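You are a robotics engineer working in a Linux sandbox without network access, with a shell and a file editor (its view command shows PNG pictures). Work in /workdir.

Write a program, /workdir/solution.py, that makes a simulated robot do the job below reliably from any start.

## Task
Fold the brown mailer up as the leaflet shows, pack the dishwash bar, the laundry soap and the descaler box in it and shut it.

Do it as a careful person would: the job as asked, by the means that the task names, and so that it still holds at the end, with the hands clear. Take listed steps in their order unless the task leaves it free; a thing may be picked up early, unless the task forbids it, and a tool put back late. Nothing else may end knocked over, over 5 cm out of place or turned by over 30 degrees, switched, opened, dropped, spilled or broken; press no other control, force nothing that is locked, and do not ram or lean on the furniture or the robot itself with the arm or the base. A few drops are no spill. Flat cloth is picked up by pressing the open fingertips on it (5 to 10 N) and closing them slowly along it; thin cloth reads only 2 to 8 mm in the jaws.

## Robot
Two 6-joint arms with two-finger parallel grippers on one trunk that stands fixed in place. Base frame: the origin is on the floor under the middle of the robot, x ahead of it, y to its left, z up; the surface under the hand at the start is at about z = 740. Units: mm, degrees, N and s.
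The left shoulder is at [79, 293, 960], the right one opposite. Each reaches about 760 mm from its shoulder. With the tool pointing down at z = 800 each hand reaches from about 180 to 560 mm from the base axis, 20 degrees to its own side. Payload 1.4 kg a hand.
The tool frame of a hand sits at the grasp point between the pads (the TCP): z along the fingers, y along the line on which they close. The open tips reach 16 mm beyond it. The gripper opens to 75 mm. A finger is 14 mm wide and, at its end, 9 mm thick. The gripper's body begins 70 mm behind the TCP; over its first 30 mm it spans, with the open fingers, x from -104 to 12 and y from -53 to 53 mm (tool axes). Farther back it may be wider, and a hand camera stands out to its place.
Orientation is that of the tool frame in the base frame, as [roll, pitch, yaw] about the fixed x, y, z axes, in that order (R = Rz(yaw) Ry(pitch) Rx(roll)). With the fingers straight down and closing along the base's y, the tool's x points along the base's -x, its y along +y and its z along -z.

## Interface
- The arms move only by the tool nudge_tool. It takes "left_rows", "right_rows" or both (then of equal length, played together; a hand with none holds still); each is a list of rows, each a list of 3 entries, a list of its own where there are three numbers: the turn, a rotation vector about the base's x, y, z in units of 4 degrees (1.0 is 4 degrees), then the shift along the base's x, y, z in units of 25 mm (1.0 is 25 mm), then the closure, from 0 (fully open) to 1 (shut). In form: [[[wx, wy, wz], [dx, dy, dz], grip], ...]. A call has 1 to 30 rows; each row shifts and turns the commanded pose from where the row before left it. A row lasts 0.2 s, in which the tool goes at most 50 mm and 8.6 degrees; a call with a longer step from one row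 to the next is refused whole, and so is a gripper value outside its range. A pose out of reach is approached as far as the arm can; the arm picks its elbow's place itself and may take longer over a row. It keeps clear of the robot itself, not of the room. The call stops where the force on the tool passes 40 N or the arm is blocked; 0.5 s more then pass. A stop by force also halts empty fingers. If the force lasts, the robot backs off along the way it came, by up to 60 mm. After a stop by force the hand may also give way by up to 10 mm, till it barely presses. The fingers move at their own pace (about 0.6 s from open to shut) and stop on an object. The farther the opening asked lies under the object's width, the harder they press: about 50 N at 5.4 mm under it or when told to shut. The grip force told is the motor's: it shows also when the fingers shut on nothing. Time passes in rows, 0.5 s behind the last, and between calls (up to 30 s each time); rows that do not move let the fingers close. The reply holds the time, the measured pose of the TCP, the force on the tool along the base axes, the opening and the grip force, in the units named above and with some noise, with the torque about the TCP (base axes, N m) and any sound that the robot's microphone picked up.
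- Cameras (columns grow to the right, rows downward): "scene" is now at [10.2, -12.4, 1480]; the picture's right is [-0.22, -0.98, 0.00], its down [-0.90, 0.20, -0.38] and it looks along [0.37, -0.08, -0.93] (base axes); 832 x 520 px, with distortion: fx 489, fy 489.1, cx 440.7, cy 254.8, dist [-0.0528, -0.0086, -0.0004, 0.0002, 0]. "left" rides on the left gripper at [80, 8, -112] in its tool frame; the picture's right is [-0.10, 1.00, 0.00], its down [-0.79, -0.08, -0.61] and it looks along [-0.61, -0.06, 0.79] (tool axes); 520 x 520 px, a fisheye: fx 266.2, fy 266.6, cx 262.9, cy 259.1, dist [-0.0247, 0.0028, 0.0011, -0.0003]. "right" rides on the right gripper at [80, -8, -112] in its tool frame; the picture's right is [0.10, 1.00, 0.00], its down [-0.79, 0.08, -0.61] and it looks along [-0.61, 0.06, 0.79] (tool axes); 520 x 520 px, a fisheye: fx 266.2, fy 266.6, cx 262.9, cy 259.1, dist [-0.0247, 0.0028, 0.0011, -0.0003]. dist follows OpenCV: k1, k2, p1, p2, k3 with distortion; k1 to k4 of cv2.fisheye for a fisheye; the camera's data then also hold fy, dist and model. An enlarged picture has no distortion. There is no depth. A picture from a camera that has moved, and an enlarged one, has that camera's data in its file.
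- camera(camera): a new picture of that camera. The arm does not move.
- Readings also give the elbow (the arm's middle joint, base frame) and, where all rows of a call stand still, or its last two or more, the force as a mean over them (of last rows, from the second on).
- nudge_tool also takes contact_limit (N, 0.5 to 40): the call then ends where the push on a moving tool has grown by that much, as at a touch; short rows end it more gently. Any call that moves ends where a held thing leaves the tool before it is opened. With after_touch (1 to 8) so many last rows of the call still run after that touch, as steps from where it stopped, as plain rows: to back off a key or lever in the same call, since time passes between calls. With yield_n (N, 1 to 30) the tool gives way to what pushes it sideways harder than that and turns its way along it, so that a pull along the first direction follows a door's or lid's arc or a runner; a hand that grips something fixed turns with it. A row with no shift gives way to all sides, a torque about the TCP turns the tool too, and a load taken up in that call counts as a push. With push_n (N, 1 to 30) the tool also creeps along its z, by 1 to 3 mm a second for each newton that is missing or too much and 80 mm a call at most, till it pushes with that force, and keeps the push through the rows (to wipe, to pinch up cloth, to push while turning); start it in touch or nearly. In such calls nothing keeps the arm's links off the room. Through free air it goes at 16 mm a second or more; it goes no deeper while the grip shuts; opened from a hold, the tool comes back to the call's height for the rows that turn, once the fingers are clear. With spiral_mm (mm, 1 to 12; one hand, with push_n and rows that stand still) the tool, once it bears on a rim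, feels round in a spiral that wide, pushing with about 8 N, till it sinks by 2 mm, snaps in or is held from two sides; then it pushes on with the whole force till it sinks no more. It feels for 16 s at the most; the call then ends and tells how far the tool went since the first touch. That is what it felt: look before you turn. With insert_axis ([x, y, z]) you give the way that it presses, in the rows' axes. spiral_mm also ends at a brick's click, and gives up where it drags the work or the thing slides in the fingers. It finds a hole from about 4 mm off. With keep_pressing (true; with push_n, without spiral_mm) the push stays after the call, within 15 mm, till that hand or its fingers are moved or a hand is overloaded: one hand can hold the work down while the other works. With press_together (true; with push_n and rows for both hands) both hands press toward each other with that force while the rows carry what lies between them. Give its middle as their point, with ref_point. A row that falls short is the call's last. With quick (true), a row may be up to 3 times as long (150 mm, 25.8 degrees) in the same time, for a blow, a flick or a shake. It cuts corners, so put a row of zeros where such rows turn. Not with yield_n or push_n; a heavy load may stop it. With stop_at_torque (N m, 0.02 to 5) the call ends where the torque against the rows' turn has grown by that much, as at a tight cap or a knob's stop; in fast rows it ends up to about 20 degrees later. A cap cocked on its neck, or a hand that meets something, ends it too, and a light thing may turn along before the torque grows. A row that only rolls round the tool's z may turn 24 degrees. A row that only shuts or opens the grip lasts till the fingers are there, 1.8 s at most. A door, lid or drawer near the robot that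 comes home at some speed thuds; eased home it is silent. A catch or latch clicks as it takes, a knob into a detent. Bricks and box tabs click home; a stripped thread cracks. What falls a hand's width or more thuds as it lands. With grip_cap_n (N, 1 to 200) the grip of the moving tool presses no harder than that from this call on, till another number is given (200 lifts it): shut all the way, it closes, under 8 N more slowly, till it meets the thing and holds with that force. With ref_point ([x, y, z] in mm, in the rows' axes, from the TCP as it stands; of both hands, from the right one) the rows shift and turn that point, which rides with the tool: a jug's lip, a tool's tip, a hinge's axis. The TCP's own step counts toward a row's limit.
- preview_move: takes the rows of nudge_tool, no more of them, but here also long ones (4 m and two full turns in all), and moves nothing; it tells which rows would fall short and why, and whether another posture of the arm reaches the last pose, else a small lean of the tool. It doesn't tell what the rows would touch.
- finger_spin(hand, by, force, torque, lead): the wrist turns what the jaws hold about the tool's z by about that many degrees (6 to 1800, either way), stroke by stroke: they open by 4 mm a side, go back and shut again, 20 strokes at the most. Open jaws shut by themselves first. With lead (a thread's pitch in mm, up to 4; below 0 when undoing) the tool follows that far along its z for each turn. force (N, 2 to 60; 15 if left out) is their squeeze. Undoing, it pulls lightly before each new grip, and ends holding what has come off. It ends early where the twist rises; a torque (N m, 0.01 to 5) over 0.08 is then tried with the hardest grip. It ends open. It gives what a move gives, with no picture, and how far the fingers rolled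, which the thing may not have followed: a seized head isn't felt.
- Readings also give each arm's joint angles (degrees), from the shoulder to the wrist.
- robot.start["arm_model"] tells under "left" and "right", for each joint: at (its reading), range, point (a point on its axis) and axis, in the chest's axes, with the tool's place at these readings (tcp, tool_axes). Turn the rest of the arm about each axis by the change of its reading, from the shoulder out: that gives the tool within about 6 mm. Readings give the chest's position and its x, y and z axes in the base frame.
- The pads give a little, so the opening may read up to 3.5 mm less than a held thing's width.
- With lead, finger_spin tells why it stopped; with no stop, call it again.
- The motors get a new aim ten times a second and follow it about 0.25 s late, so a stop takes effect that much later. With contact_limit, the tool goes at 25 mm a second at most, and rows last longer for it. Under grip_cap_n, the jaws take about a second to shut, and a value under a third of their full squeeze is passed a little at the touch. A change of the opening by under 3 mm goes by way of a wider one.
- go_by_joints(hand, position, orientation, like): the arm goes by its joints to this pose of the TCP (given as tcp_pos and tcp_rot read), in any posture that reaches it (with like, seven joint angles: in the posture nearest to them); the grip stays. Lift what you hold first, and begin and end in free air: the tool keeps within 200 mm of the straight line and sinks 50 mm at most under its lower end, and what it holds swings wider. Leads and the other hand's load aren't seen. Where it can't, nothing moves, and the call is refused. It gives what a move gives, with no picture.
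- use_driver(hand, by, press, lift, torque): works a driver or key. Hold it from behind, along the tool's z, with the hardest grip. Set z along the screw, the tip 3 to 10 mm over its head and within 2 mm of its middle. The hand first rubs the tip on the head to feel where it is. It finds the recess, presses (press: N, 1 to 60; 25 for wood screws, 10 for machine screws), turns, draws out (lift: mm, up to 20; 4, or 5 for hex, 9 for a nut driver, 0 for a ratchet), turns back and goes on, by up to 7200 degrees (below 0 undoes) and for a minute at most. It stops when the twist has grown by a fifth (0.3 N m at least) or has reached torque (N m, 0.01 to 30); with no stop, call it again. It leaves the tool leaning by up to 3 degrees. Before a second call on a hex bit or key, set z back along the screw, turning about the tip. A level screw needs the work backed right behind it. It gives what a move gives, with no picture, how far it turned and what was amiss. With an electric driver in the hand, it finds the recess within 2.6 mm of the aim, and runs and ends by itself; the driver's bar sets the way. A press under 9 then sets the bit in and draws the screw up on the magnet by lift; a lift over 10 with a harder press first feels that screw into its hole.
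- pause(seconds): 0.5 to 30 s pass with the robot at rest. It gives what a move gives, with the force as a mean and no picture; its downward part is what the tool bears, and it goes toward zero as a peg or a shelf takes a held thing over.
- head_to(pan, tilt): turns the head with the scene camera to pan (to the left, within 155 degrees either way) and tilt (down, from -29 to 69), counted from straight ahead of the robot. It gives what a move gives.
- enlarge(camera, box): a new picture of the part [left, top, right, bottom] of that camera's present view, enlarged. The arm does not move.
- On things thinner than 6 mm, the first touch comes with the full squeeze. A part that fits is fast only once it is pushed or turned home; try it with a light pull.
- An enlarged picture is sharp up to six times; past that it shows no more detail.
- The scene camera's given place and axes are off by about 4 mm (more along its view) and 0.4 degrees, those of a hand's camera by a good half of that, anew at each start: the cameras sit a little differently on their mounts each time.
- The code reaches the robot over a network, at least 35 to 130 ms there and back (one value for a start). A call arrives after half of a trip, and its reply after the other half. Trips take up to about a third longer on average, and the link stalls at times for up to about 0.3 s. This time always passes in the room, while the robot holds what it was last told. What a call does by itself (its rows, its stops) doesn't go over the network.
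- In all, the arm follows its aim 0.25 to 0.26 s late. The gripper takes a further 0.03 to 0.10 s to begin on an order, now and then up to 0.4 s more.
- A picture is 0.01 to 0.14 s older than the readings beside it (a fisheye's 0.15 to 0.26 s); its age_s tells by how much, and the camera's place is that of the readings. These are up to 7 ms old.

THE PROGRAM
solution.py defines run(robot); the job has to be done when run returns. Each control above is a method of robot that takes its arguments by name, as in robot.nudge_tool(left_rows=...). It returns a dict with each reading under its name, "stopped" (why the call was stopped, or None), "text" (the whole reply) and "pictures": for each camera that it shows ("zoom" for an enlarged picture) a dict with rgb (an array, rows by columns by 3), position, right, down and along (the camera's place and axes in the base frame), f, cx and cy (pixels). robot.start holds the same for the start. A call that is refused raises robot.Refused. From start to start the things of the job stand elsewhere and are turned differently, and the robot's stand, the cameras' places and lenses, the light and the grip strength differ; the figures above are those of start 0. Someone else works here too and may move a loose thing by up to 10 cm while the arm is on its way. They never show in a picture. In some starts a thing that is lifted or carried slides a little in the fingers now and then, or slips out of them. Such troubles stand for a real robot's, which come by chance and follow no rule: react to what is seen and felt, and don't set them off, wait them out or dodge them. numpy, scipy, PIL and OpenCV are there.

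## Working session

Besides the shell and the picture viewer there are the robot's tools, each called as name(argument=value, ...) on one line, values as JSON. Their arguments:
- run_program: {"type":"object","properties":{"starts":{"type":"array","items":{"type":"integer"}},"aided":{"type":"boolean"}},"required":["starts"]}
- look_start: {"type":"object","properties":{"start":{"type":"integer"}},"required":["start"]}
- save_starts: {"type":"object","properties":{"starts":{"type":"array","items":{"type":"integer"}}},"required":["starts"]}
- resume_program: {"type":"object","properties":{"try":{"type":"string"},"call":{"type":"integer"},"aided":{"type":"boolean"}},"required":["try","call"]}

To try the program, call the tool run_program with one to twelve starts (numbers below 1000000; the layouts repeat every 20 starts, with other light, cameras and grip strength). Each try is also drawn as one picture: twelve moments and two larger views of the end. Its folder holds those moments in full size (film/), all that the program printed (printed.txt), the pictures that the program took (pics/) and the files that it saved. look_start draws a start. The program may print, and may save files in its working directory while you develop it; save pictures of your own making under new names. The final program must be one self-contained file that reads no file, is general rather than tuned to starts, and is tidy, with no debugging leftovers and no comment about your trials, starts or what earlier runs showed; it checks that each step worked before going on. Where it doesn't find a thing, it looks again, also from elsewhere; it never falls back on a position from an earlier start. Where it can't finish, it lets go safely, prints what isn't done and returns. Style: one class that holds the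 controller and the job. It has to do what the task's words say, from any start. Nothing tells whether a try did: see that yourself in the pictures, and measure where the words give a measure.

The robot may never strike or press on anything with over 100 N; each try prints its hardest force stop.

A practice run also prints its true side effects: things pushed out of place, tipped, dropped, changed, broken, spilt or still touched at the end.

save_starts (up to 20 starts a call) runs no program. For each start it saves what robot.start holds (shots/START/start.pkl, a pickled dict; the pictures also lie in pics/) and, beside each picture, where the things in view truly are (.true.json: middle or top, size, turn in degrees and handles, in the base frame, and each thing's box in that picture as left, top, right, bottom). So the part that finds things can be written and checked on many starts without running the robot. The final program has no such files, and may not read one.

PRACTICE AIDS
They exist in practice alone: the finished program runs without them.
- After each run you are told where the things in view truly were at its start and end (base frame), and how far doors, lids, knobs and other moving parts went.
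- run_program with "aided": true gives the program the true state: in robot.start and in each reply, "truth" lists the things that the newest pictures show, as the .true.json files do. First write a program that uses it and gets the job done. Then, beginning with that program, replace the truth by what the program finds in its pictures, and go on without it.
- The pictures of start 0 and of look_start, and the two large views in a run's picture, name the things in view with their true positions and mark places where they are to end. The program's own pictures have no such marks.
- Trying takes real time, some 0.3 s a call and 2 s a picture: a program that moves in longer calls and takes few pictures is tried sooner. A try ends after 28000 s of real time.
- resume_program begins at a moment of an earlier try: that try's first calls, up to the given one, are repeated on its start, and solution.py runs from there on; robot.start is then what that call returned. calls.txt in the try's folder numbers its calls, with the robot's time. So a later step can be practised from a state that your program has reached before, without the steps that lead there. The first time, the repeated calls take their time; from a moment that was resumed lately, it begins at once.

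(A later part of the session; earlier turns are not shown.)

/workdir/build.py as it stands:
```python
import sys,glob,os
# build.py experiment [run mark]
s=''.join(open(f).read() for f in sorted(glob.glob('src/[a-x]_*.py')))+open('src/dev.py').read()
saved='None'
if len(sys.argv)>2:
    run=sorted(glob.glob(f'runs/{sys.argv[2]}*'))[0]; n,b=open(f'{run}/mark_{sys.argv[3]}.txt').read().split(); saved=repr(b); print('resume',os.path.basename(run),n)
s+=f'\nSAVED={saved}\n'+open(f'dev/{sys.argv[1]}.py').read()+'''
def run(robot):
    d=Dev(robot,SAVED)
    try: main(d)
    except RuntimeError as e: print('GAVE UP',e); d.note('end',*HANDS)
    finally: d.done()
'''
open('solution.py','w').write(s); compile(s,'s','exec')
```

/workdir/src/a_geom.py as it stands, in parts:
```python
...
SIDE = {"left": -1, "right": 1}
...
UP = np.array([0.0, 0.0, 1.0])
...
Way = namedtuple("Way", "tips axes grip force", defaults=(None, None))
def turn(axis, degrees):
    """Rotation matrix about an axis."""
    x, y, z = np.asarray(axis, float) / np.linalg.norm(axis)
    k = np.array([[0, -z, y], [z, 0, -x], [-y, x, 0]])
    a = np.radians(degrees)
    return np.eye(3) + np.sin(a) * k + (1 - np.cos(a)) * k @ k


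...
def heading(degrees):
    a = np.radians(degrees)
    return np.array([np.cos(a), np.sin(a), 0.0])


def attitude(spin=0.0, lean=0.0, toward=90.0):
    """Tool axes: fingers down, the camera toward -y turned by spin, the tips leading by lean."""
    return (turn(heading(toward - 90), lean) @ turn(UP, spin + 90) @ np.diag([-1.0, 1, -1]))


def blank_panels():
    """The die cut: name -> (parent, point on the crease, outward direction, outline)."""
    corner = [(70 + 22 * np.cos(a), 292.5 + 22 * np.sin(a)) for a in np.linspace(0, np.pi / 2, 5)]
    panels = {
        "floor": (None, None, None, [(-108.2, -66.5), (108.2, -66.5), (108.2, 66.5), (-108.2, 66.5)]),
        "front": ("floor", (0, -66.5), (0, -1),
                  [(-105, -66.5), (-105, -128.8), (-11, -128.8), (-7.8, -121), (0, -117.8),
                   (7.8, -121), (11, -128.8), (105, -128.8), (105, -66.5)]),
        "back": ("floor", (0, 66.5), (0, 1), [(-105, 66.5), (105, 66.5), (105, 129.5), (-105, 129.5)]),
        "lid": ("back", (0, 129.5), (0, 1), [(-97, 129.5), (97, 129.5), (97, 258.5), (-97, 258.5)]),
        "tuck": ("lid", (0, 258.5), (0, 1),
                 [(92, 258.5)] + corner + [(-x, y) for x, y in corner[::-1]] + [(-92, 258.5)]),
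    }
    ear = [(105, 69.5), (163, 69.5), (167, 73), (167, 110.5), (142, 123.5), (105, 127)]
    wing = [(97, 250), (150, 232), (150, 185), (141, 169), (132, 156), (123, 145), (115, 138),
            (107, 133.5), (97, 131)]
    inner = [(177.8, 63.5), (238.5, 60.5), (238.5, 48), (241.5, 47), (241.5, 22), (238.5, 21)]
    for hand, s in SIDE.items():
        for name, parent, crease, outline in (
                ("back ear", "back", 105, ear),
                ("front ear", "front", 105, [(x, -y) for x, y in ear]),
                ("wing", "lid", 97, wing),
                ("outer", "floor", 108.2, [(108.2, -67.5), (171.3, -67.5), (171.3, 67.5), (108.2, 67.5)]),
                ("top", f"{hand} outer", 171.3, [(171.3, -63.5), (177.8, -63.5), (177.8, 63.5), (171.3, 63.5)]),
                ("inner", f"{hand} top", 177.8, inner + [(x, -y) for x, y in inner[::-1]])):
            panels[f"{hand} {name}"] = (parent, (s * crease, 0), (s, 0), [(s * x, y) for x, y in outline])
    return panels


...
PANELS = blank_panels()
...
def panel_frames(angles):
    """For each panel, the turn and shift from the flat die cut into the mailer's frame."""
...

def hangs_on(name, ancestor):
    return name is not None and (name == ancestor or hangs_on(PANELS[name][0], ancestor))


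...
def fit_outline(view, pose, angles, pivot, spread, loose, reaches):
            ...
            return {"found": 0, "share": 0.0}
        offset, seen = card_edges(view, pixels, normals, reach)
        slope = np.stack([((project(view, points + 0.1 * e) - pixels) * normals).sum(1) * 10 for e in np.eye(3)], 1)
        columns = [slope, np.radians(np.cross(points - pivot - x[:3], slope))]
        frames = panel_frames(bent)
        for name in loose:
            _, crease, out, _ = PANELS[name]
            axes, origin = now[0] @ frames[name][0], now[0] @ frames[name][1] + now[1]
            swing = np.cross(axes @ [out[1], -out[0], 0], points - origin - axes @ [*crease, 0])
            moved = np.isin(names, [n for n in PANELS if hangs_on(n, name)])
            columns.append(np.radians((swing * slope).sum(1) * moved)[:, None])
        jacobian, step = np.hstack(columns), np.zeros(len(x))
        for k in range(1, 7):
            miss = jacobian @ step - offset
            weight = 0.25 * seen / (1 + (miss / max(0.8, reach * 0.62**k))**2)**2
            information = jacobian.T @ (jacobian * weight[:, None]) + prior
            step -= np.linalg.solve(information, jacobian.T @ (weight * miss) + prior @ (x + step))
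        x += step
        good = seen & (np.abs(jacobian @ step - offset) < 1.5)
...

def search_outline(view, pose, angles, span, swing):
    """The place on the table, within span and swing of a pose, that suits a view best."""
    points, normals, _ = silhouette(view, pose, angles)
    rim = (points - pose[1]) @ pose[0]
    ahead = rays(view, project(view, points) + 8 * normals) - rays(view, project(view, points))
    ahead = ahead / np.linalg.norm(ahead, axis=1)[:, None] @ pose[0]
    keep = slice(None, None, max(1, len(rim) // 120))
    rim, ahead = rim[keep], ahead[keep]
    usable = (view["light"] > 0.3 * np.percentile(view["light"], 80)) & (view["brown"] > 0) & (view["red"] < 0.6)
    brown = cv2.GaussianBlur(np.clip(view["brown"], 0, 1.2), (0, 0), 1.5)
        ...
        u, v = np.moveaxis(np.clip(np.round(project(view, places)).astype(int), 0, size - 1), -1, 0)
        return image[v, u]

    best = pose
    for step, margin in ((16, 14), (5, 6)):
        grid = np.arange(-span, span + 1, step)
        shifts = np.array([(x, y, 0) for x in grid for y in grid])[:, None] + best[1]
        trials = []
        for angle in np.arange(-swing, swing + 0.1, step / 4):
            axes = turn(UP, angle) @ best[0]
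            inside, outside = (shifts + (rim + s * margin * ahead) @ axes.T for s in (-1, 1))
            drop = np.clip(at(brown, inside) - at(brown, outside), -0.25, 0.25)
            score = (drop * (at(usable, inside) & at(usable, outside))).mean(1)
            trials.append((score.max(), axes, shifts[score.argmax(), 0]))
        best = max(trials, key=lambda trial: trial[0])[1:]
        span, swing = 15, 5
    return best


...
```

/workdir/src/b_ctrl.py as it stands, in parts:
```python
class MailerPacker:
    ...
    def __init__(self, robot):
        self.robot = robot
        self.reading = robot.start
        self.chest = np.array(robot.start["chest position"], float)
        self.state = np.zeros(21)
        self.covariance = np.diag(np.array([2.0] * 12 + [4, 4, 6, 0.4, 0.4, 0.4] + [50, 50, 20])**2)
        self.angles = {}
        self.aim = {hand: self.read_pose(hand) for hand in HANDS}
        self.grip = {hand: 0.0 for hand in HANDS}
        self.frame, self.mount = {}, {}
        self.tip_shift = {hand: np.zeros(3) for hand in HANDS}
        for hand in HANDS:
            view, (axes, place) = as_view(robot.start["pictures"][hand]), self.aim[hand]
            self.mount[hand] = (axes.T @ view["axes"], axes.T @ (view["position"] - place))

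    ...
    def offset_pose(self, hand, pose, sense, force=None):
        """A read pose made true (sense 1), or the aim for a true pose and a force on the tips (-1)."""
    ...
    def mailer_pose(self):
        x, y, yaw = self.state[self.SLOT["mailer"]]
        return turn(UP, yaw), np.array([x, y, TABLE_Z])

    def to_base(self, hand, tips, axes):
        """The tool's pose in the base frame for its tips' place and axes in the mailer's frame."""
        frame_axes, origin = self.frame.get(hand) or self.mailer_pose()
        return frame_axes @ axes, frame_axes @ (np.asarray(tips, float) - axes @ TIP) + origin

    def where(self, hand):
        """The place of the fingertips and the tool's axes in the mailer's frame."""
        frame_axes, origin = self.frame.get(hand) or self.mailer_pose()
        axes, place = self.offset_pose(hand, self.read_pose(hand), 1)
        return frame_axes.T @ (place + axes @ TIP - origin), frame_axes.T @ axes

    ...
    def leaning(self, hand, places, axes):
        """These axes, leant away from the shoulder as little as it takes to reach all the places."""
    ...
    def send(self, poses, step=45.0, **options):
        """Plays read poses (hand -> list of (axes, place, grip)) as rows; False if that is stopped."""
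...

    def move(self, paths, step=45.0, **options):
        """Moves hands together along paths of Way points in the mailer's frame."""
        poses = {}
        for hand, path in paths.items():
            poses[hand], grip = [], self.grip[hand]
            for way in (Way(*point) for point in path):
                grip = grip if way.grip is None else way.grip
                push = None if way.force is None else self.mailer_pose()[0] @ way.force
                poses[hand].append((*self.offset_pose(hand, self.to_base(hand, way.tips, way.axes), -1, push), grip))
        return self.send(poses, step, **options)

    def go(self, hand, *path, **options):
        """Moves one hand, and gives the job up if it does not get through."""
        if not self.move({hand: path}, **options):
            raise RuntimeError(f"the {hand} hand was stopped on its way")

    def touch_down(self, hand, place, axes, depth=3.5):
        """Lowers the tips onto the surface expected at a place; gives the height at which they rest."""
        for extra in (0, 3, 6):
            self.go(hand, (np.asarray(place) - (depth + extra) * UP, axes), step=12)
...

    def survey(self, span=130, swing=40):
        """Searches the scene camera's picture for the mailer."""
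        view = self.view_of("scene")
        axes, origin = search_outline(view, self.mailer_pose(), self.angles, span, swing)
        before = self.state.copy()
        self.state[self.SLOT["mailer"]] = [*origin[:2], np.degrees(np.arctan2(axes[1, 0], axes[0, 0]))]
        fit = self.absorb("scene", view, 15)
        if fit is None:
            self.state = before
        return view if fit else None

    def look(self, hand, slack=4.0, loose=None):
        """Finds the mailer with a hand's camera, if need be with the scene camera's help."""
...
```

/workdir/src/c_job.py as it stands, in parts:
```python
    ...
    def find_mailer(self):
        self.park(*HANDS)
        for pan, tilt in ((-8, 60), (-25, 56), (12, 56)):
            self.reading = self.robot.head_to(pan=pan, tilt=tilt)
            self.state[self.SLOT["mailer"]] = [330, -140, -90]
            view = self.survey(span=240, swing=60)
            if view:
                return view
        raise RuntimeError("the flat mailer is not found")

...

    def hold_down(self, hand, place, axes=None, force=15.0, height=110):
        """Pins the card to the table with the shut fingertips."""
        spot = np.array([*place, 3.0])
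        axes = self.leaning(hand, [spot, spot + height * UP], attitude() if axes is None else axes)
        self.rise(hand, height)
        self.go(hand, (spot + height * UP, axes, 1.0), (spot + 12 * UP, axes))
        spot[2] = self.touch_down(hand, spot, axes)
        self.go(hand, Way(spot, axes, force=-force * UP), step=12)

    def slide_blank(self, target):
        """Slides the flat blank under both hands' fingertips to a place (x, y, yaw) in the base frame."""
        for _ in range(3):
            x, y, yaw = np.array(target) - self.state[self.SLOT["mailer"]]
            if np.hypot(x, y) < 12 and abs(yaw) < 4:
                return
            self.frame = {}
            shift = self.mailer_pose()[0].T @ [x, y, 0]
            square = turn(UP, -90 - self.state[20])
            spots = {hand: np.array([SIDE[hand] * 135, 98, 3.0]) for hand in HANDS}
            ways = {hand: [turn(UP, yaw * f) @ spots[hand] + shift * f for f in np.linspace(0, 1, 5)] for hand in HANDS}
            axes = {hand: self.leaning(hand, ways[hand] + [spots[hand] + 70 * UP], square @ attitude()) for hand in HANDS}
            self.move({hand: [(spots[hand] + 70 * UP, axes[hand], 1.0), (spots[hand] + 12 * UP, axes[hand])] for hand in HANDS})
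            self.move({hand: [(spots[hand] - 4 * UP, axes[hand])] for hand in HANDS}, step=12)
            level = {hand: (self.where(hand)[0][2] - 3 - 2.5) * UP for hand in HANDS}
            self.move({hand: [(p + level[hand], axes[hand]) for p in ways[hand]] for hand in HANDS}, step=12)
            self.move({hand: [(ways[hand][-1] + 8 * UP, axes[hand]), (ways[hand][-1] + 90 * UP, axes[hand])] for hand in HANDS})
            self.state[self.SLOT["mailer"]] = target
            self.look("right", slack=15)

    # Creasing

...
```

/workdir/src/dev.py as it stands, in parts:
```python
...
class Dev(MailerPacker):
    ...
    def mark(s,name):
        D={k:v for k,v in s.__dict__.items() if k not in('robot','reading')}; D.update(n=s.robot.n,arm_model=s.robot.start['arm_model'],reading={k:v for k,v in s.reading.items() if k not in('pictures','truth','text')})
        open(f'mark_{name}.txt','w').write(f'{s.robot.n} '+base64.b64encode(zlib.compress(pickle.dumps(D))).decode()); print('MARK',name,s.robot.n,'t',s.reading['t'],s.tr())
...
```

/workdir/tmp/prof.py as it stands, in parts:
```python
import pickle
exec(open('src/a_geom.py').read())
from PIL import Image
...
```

View /workdir/tmp/a.png

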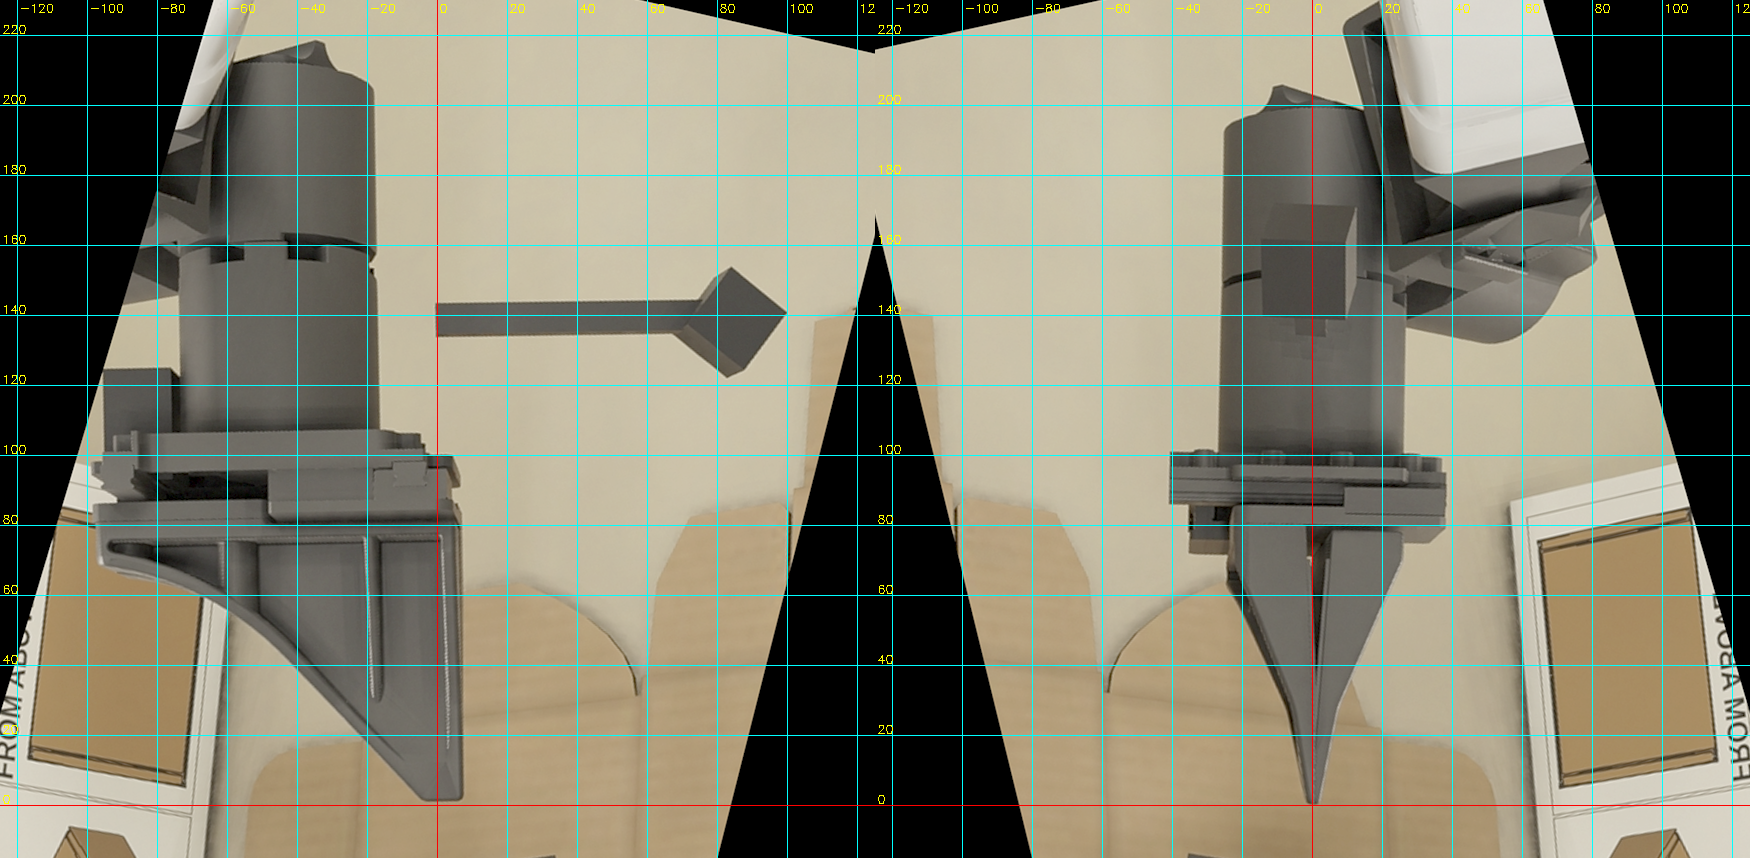

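```bash
cd /workdir && python3 - <<'E'
s=open('src/b_ctrl.py').read()
s=s.replace("        self.frame, self.mount = {}, {}\n","        self.frame, self.mount, self.pins = {}, {}, {}\n")
old=s[s.index("    def move(self"):s.index("    def go(self")]
new='''    def move(self, paths, step=45.0, **options):
        """Moves hands together along paths of Way points in the mailer's frame.

        A hand that pins the card keeps doing so, and leans against the other's push.
        """
        poses = {}
        for hand, path in paths.items():
            self.pins.pop(hand, None)
            poses[hand], pushes, grip = [], [], self.grip[hand]
            for way in (Way(*point) for point in path):
                grip = grip if way.grip is None else way.grip
                pushes.append(np.zeros(3) if way.force is None else self.mailer_pose()[0] @ way.force)
                poses[hand].append((*self.offset_pose(hand, self.to_base(hand, way.tips, way.axes), -1, pushes[-1]), grip))
        for hand, (pose, force) in self.pins.items():
            poses[hand] = [(*self.offset_pose(hand, pose, 0, -force * UP - push * [0.7, 0.7, 0]), self.grip[hand])
                           for push in pushes]
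        return self.send(poses, step, **options)

'''
s=s.replace(old,new); open('src/b_ctrl.py','w').write(s)

s=open('src/a_geom.py').read()
s=s.replace('''def blank_panels():''','''def pad_way(point, axes, facing, opening, force=None):
    """The Way that puts the tip of the pad that faces a direction at a point."""
    across = axes[:, 1] * np.sign(axes[:, 1] @ facing)
    return Way(point + across * opening / 2, axes, 1 - opening / 75, force)


def swing(out, up, degrees):
    """The direction of a flap that is folded so far from out toward up, and that of its motion."""
    cos, sin, _ = heading(degrees)
    return cos * out + sin * up, cos * up - sin * out


def blank_panels():''')
s=s.replace('''def hangs_on(''','''def hinge(name, at, angles):
    """A point on a panel's crease, that far along it, the panel's direction when flat, and its inside."""
    parent, crease, out, _ = PANELS[name]
    axes, origin = panel_frames(angles)[parent]
    return axes @ (np.array([*crease, 0.0]) + at * np.abs([out[1], out[0], 0])) + origin, axes @ [*out, 0], axes[:, 2]


def hangs_on(''')
s=s.replace("swing = np.cross(axes @ [out[1]","sweep = np.cross(axes @ [out[1]").replace("np.radians((swing * slope)","np.radians((sweep * slope)")
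s=s.replace("span, swing):","span, twist):").replace("within span and swing","within span and twist").replace("np.arange(-swing, swing + 0.1","np.arange(-twist, twist + 0.1").replace("span, swing = 15, 5","span, twist = 15, 5")
open('src/a_geom.py','w').write(s)
s=open('src/b_ctrl.py').read()
s=s.replace("span=130, swing=40","span=130, twist=40").replace("span, swing)","span, twist)")
open('src/b_ctrl.py','w').write(s)

s=open('src/c_job.py').read()
s=s.replace("swing=60","twist=60")
old=s[s.index("    def hold_down"):s.index("    def slide_blank")]
s=s.replace(old,'''    def hold_down(self, hand, place, axes=None, force=15.0, height=110):
        """Pins the card to the table with the shut fingertips."""
        spot = np.array([*place, 3.0])
        axes = self.leaning(hand, [spot, spot + height * UP], attitude() if axes is None else axes)
        self.rise(hand, height)
        self.go(hand, (spot + height * UP, axes, 1.0), (spot + 14 * UP, axes))
        spot[2] = self.touch_down(hand, spot, axes)
        self.go(hand, Way(spot, axes, force=-force * UP), step=12)
        self.pins[hand] = (self.offset_pose(hand, self.to_base(hand, spot, axes), -1), force)

''')
s=s[:s.index("    # Creasing")]+'''    # Folding

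    def lift_edge(self, hand, name, at, length, axes, force):
        """Catches a flat flap's free edge with the pad of the open gripper and lifts it a little.

        Gives the hinge and the tool's axes. The force is what the crease takes at the edge.
        """
        for attempt in range(4):
            root, out, up = hinge(name, at, self.angles)
            lying = root[2] < 5
            edge = root + length * out
            tool = self.leaning(hand, [edge - 37 * out + 60 * UP, edge - 37 * out, root - length * out],
                                turn(np.cross(UP, out), 4 if lying else 14) @ axes)
            self.rise(hand, edge[2] + 80)
            self.go(hand, *(pad_way(edge + 6 * out + height * UP, tool, -out, 75) for height in (80, 50)))
            self.look(hand)
            root, out, up = hinge(name, at, self.angles)
            root = root - (1.5 if lying else 9) * UP
            beside = pad_way(root + (length + 6) * out, tool, -out, 75)
            self.go(hand, (beside.tips + (12 if lying else 0) * UP, tool))
            if lying:
                root[2] += self.touch_down(hand, beside.tips, tool) - beside.tips[2]
            preload = -(force + (2.5 + attempt if lying else 0)) * out
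            path = [pad_way(root + length * out, tool, -out, 75, preload - press * UP) for press in (4, 0)]
            self.go(hand, *path, step=8); self.note('pre',hand)
            for rise in (3, 6, 10, 15):
                direction, _ = swing(out, up, np.degrees(rise / length))
                path.append(pad_way(root + length * direction, tool, -out, 75, preload + force * rise / 15 * UP))
            self.go(hand, *path[2:], step=8); self.note('lift',hand)
            if (self.where(hand)[0] - path[-1].tips) @ out > -7:
                return root, out, up, tool
        raise RuntimeError(f"the {name} could not be lifted")

    def crease(self, hand, name, at, length, axes, force):
        """Lifts a flap and presses it over flat, from where it springs back to about upright."""
        root, out, up, tool = self.lift_edge(hand, name, at, length, axes, force)
        path = []
        for angle in (*range(24, 179, 11),):
            direction, onward = swing(out, up, angle)
            point = root + direction * (length - np.interp(angle, [55, 100], [0, 13]))
            point[2] += np.interp(angle, [100, 178], [0, 3 if root[2] < 5 else 12])
            push = force * onward - np.interp(angle, [24, 70], [force + 2, 0]) * direction
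            path.append(pad_way(point, tool, -out, np.interp(angle, [40, 100], [75, 30]), push))
        for k in range(0,len(path),4):
            self.go(hand, *path[k:k+4], step=20); self.note(name, hand)
        self.go(hand, (path[-1].tips + 80 * UP, tool))
        self.angles[name] = 88.0

    def raise_back_wall(self):
        """Draws the lid forward by its right wing, so that the back wall folds up under it."""
        self.hold_down("left", (-25, -10), attitude(-90, 20, 0), force=22, height=60)
        grasp = np.array([98, 169.5, 12])
        self.go("right", (grasp + 80 * UP, attitude(), 0.5))
        self.look("right")
        self.go("right", (grasp, attitude()))
        self.go("right", (grasp, attitude(), 1.0))
        root, out, up = hinge("back", 98, self.angles)
        lever = self.where("right")[0] - root - 63 * out

        def way(angle, force, at):
            tilt = turn([1, 0, 0], max(0, angle - 128))
            return Way(root + 63 * swing(out, up, angle)[0] + tilt @ lever, tilt @ attitude(), None, force * swing(out, up, at)[1])

        angle = 0
        for _ in range(14):
            self.go("right", way(min(angle + 22, 156), 10, angle + 11), step=15)
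            tips, axes = self.where("right")
            _, y, z = tips - axes @ attitude().T @ lever - root
            angle = np.degrees(np.arctan2(z, y)); self.note('z%d'%angle,'right')
            if angle > 150:
                break
        self.go("right", way(125, 6, 125), step=15); self.note('z','right')
        self.angles.update(back=125.0, lid=-125.0)
        self.rise("left", 130)
        self.crease("left", "left wing", 205, 53, attitude(), 3)
        self.go("right", *(way(angle, (angle - 80) / 8, angle) for angle in (110, 95, 80)), step=15)
        self.angles.update(back=80.0, lid=-80.0); self.note('relaxed','right')
        x, y, yaw = self.state[self.SLOT["mailer"]]
        shift = self.mailer_pose()[0].T @ [335 - x, 0, 0]
        tips, square = way(80, 0, 0).tips, turn(UP, -90 - yaw)
        self.go("right", (square @ tips + shift, square @ attitude()), step=20)
        self.go("right", (square @ tips + shift, square @ attitude(), 0.6))
        self.rise("right", 150)
        self.state[self.SLOT["mailer"]] = [335, y, -90]
        self.angles.update(back=78.0, lid=-97.0)
        self.look("right", slack=10)

    def fold_ear(self, hand, end):
        """Pushes an ear of a standing wall far round, from where it springs back to about square."""
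        name, s = f"{hand} {end} ear", SIDE[hand]
        sense = 1 if end == "back" else -1
        spins = [0, 0, -62 * s] if end == "back" else [-55 * s, 0, 62 * s]

        def way(angle, gap, force=0):
            root, out, up = hinge(name, 95 * sense, self.angles)
            direction, onward = swing(out, up, angle)
            return Way(root + 44 * direction - gap * onward, attitude(np.interp(angle, [0, 90, 152], spins)), 1.0, force * onward)

        gap = 16 if end == "back" else 45
        self.rise(hand, 110)
        self.go(hand, way(0, gap)._replace(tips=[*way(0, gap).tips[:2], 110]))
        self.look(hand)
        path = [way(0, gap)] + [way(angle, 9, 1.5) for angle in range(0, 166, 15)]
        for k in range(0,len(path),3):
            self.go(hand, *path[k:k+3], step=25); self.note(name, hand)
        self.go(hand, way(135, 9), way(105, 9), step=25)
        self.rise(hand, 110)
        self.angles[name] = 80.0; self.note(name,hand)

    def note(self,*a): pass
'''
open('src/c_job.py','w').write(s)
E
cat > dev/x9.py <<'E'
def main(d):
    d.pins={}
    d.hold_down("left", (-60, 165))
    d.crease("right","right wing",205,53,attitude(),3); d.mark('wing')
    d.raise_back_wall(); d.mark('z')
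    d.hold_down('left',(-50,12),attitude(-90,20,0),force=22)
    d.crease('right','front',85,62.3,attitude(-90),4.5); d.look('right'); d.mark('front')
E
python3 build.py x9 017_start14 slid
```

```text
resume 017_start14 30
```

resume_program(try="017_start14", call=30, aided=true)

```text
start 14: the program ran to its end; ended at 103 s after 48 calls; force stops 0; side effects: parcel is still touched; picture: runs/026_start14/film.png
truly, at the start (base frame, mm): brown mailer middle [324.0, -141.0, 741.0], turned -85.0 degrees; dishwash bar middle [511.0, 231.0, 752.0], turned 101.0 degrees; brown mailer inside top [328.0, -141.0, 743.0], turned -85.0 degrees; laundry soap middle [428.0, 210.0, 752.0], turned 104.0 degrees; descaler box middle [346.0, 190.0, 752.0], turned 107.0 degrees; brown mailer left outer wall middle [312.0, -2.0, 741.0], turned to 0.0 degrees (shut 90.0, open 0.0); brown mailer back wall middle [422.0, -132.0, 741.0], turned to -0.0 degrees (shut 90.0, open 0.0); brown mailer front wall middle [227.0, -150.0, 741.0], turned to 0.0 degrees (shut 90.0, open 0.0); brown mailer left wall top middle [309.0, 33.0, 741.0], turned to 0.0 degrees (shut 90.0, open 0.0); brown mailer left back ear middle [409.0, 2.0, 741.0], turned to 0.0 degrees (shut 90.0, open 0.0); brown mailer left front ear middle [216.0, -15.0, 741.0], turned to -0.0 degrees (shut 90.0, open 0.0); bath cleaner card middle [246.0, 574.0, 778.0], turned -90.0 degrees; shelf divider middle [310.0, 397.0, 775.0], turned 0.0 degrees; brown mailer left inner wall middle [306.0, 67.0, 741.0], turned to 0.0 degrees (shut 90.0, open 0.0); shelf divider middle [360.0, 397.0, 775.0], turned 0.0 degrees; brown mailer right outer wall middle [336.0, -280.0, 741.0], turned to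 0.0 degrees (shut 90.0, open 0.0)
truly, at the end (base frame, mm): brown mailer middle [274.0, -179.0, 741.0], turned -88.0 degrees; dishwash bar middle [511.0, 231.0, 752.0], turned 101.0 degrees; brown mailer inside top [278.0, -178.0, 743.0], turned -88.0 degrees; laundry soap middle [428.0, 210.0, 752.0], turned 104.0 degrees; descaler box middle [346.0, 190.0, 752.0], turned 107.0 degrees; brown mailer right outer wall middle [279.0, -318.0, 741.0], turned to 0.0 degrees (shut 90.0, open 0.0); brown mailer front wall middle [176.0, -182.0, 741.0], turned to 0.0 degrees (shut 90.0, open 0.0); brown mailer back wall middle [372.0, -175.0, 741.0], turned to 0.0 degrees (shut 90.0, open 0.0); brown mailer right wall top middle [280.0, -353.0, 742.0], turned to -0.0 degrees (shut 90.0, open 0.0); brown mailer left outer wall middle [269.0, -39.0, 741.0], turned to 0.0 degrees (shut 90.0, open 0.0); brown mailer right back ear middle [375.0, -310.0, 742.0], turned to 0.0 degrees (shut 90.0, open 0.0); brown mailer right inner wall middle [282.0, -388.0, 742.0], turned to -0.0 degrees (shut 90.0, open 0.0); brown mailer left front ear middle [172.0, -47.0, 742.0], turned to 0.0 degrees (shut 90.0, open 0.0); brown mailer right front ear middle [182.0, -317.0, 742.0], turned to 0.0 degrees (shut 90.0, open 0.0); brown mailer left wall top middle [267.0, -4.0, 742.0], turned to -0.0 degrees (shut 90.0, open 0.0); brown mailer left back ear middle [365.0, -40.0, 742.0], turned to 0.1 degrees (shut 90.0, open 0.0)
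truly, parts that move: brown mailer left outer wall turns from 90 (shut) to 0 (open) degrees: 0 at the start, 0 to 0 on the way, 0 at the end; brown mailer back wall turns from 90 (shut) to 0 (open) degrees: -0 at the start, -0 to -0 on the way, 0 at the end; brown mailer front wall turns from 90 (shut) to 0 (open) degrees: 0 at the start, 0 to 0 on the way, 0 at the end; brown mailer left wall top turns from 90 (shut) to 0 (open) degrees: 0 at the start, 0 to 0 on the way, -0 at the end; brown mailer left back ear turns from 90 (shut) to 0 (open) degrees: 0 at the start, 0 to 0.1 on the way, 0.1 at the end; brown mailer left front ear turns from 90 (shut) to 0 (open) degrees: -0 at the start, -0 to -0 on the way, 0 at the end; brown mailer left inner wall turns from 90 (shut) to 0 (open) degrees: 0 at the start, 0 to 0 on the way, -0 at the end; brown mailer right outer wall turns from 90 (shut) to 0 (open) degrees: 0 at the start, 0 to 0 on the way, 0 at the end
  touch left [-60. 165.   3.] 1.3 lean 20
  look 36 right 131 0.99 chg [-0.9 -3.  -0.7  0.1  0.1  0.4] M [ 269.3 -185.4  -88. ] 
  touch right [118.6 205.    2.6] -1.1 lean 4
39 pre r:[110.1 205.6   2.9] F[5. 1. 2.] w74.6 [[274.0, -179.0, 742.0] -88.0  ]
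40 lift r:[ 97.7 203.4  19.1] F[ 1.  4. -2.] w74.7 [[274.0, -179.0, 742.0] -88.0  ]
  look 43 right 131 0.98 chg [ 0.  -0.8 -0.7  0.   0.1  0.2] M [ 268.9 -186.5  -87.9] 
  touch right [118.6 205.    2.6] -0.3 lean 4
46 pre r:[109.3 204.    3.3] F[5. 3. 2.] w75.2 [[274.0, -179.0, 742.0] -88.0  ]
47 lift r:[ 96.8 202.7  18.2] F[-0.  2. -2.] w74.3 [[274.0, -179.0, 742.0] -88.0  ]
  look 50 right 131 0.99 chg [-0.4  0.4 -0.5  0.   0.   0.1] M [ 268.4 -186.4  -87.8] 
  touch right [118.6 205.    2.6] -0.4 lean 4
53 pre r:[109.  204.    3.4] F[6. 3. 2.] w75.3 [[274.0, -179.0, 742.0] -88.0  ]
54 lift r:[100.4 202.8  18.6] F[ 0. -1. -1.] w74.3 [[274.0, -179.0, 742.0] -88.0  ]
  look 57 right 132 0.99 chg [ 0.1 -1.4 -0.3  0.   0.  -0.1] M [ 268.6 -187.2  -87.9] 
  touch right [118.6 205.    2.6] -0.2 lean 4
60 pre r:[107.3 202.9   4.2] F[6. 2. 0.] w75.3 [[274.0, -179.0, 742.0] -88.0  ]
61 lift r:[105.6 202.5  18.3] F[ 7.  3. -1.] w75.3 [[274.0, -179.0, 742.0] -88.0  rlw=15]
62 right wing r:[ 84.5 202.5  46.4] F[ 0. -2. -1.] w61.9 [[274.0, -179.0, 742.0] -88.0  ]
63 right wing r:[ 66.2 203.3  42.1] F[-0.  2. -0.] w29.9 [[274.0, -179.0, 742.0] -88.0  ]
64 right wing r:[ 43.7 203.8  26.5] F[-0.  1.  1.] w29.9 [[274.0, -179.0, 742.0] -88.0  ]
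65 right wing r:[ 41.5 203.8   4.2] F[ 1. -3.  1.] w29.9 [[274.0, -179.0, 742.0] -88.0  ]
MARK wing 66 t 86.7 [[274.0, -179.0, 742.0] -88.0  ]
  touch left [-25. -10.   3.] 4.2 lean 20
  look 72 right 145 0.71 chg [ 0.6  4.1 -0.7  0.  -0.1  0.6] M [ 268.2 -185.1  -87.4] rw=88
75 z37 r:[ 96.7 144.4  42.5] F[ 1.  3. -1.] w0.0 [[274.0, -179.0, 741.0] -88.0  ]
76 z100 r:[98.  90.6 77.4] F[ 0. -0. -1.] w0.0 [[274.0, -179.0, 741.0] -88.0  ]
77 z139 r:[98.4 21.4 75.2] F[0. 2. 0.] w0.0 [[274.0, -179.0, 741.0] -88.0  ]
   SHORT 78 right hand out of reach, approached as far as the arm can: row 2 (row 2: the arm would meet the other arm; short by 7.0 mm and 5.0 degrees)
GAVE UP the right hand was stopped on its way
78 end l:[-26.7  -6.7   5.6] F[ 1. -5. 21.] w0.1 r:[98.  17.1 70.3] F[ 0.  2. -1.] w0.0 [[274.0, -179.0, 741.0] -88.0  ]
```

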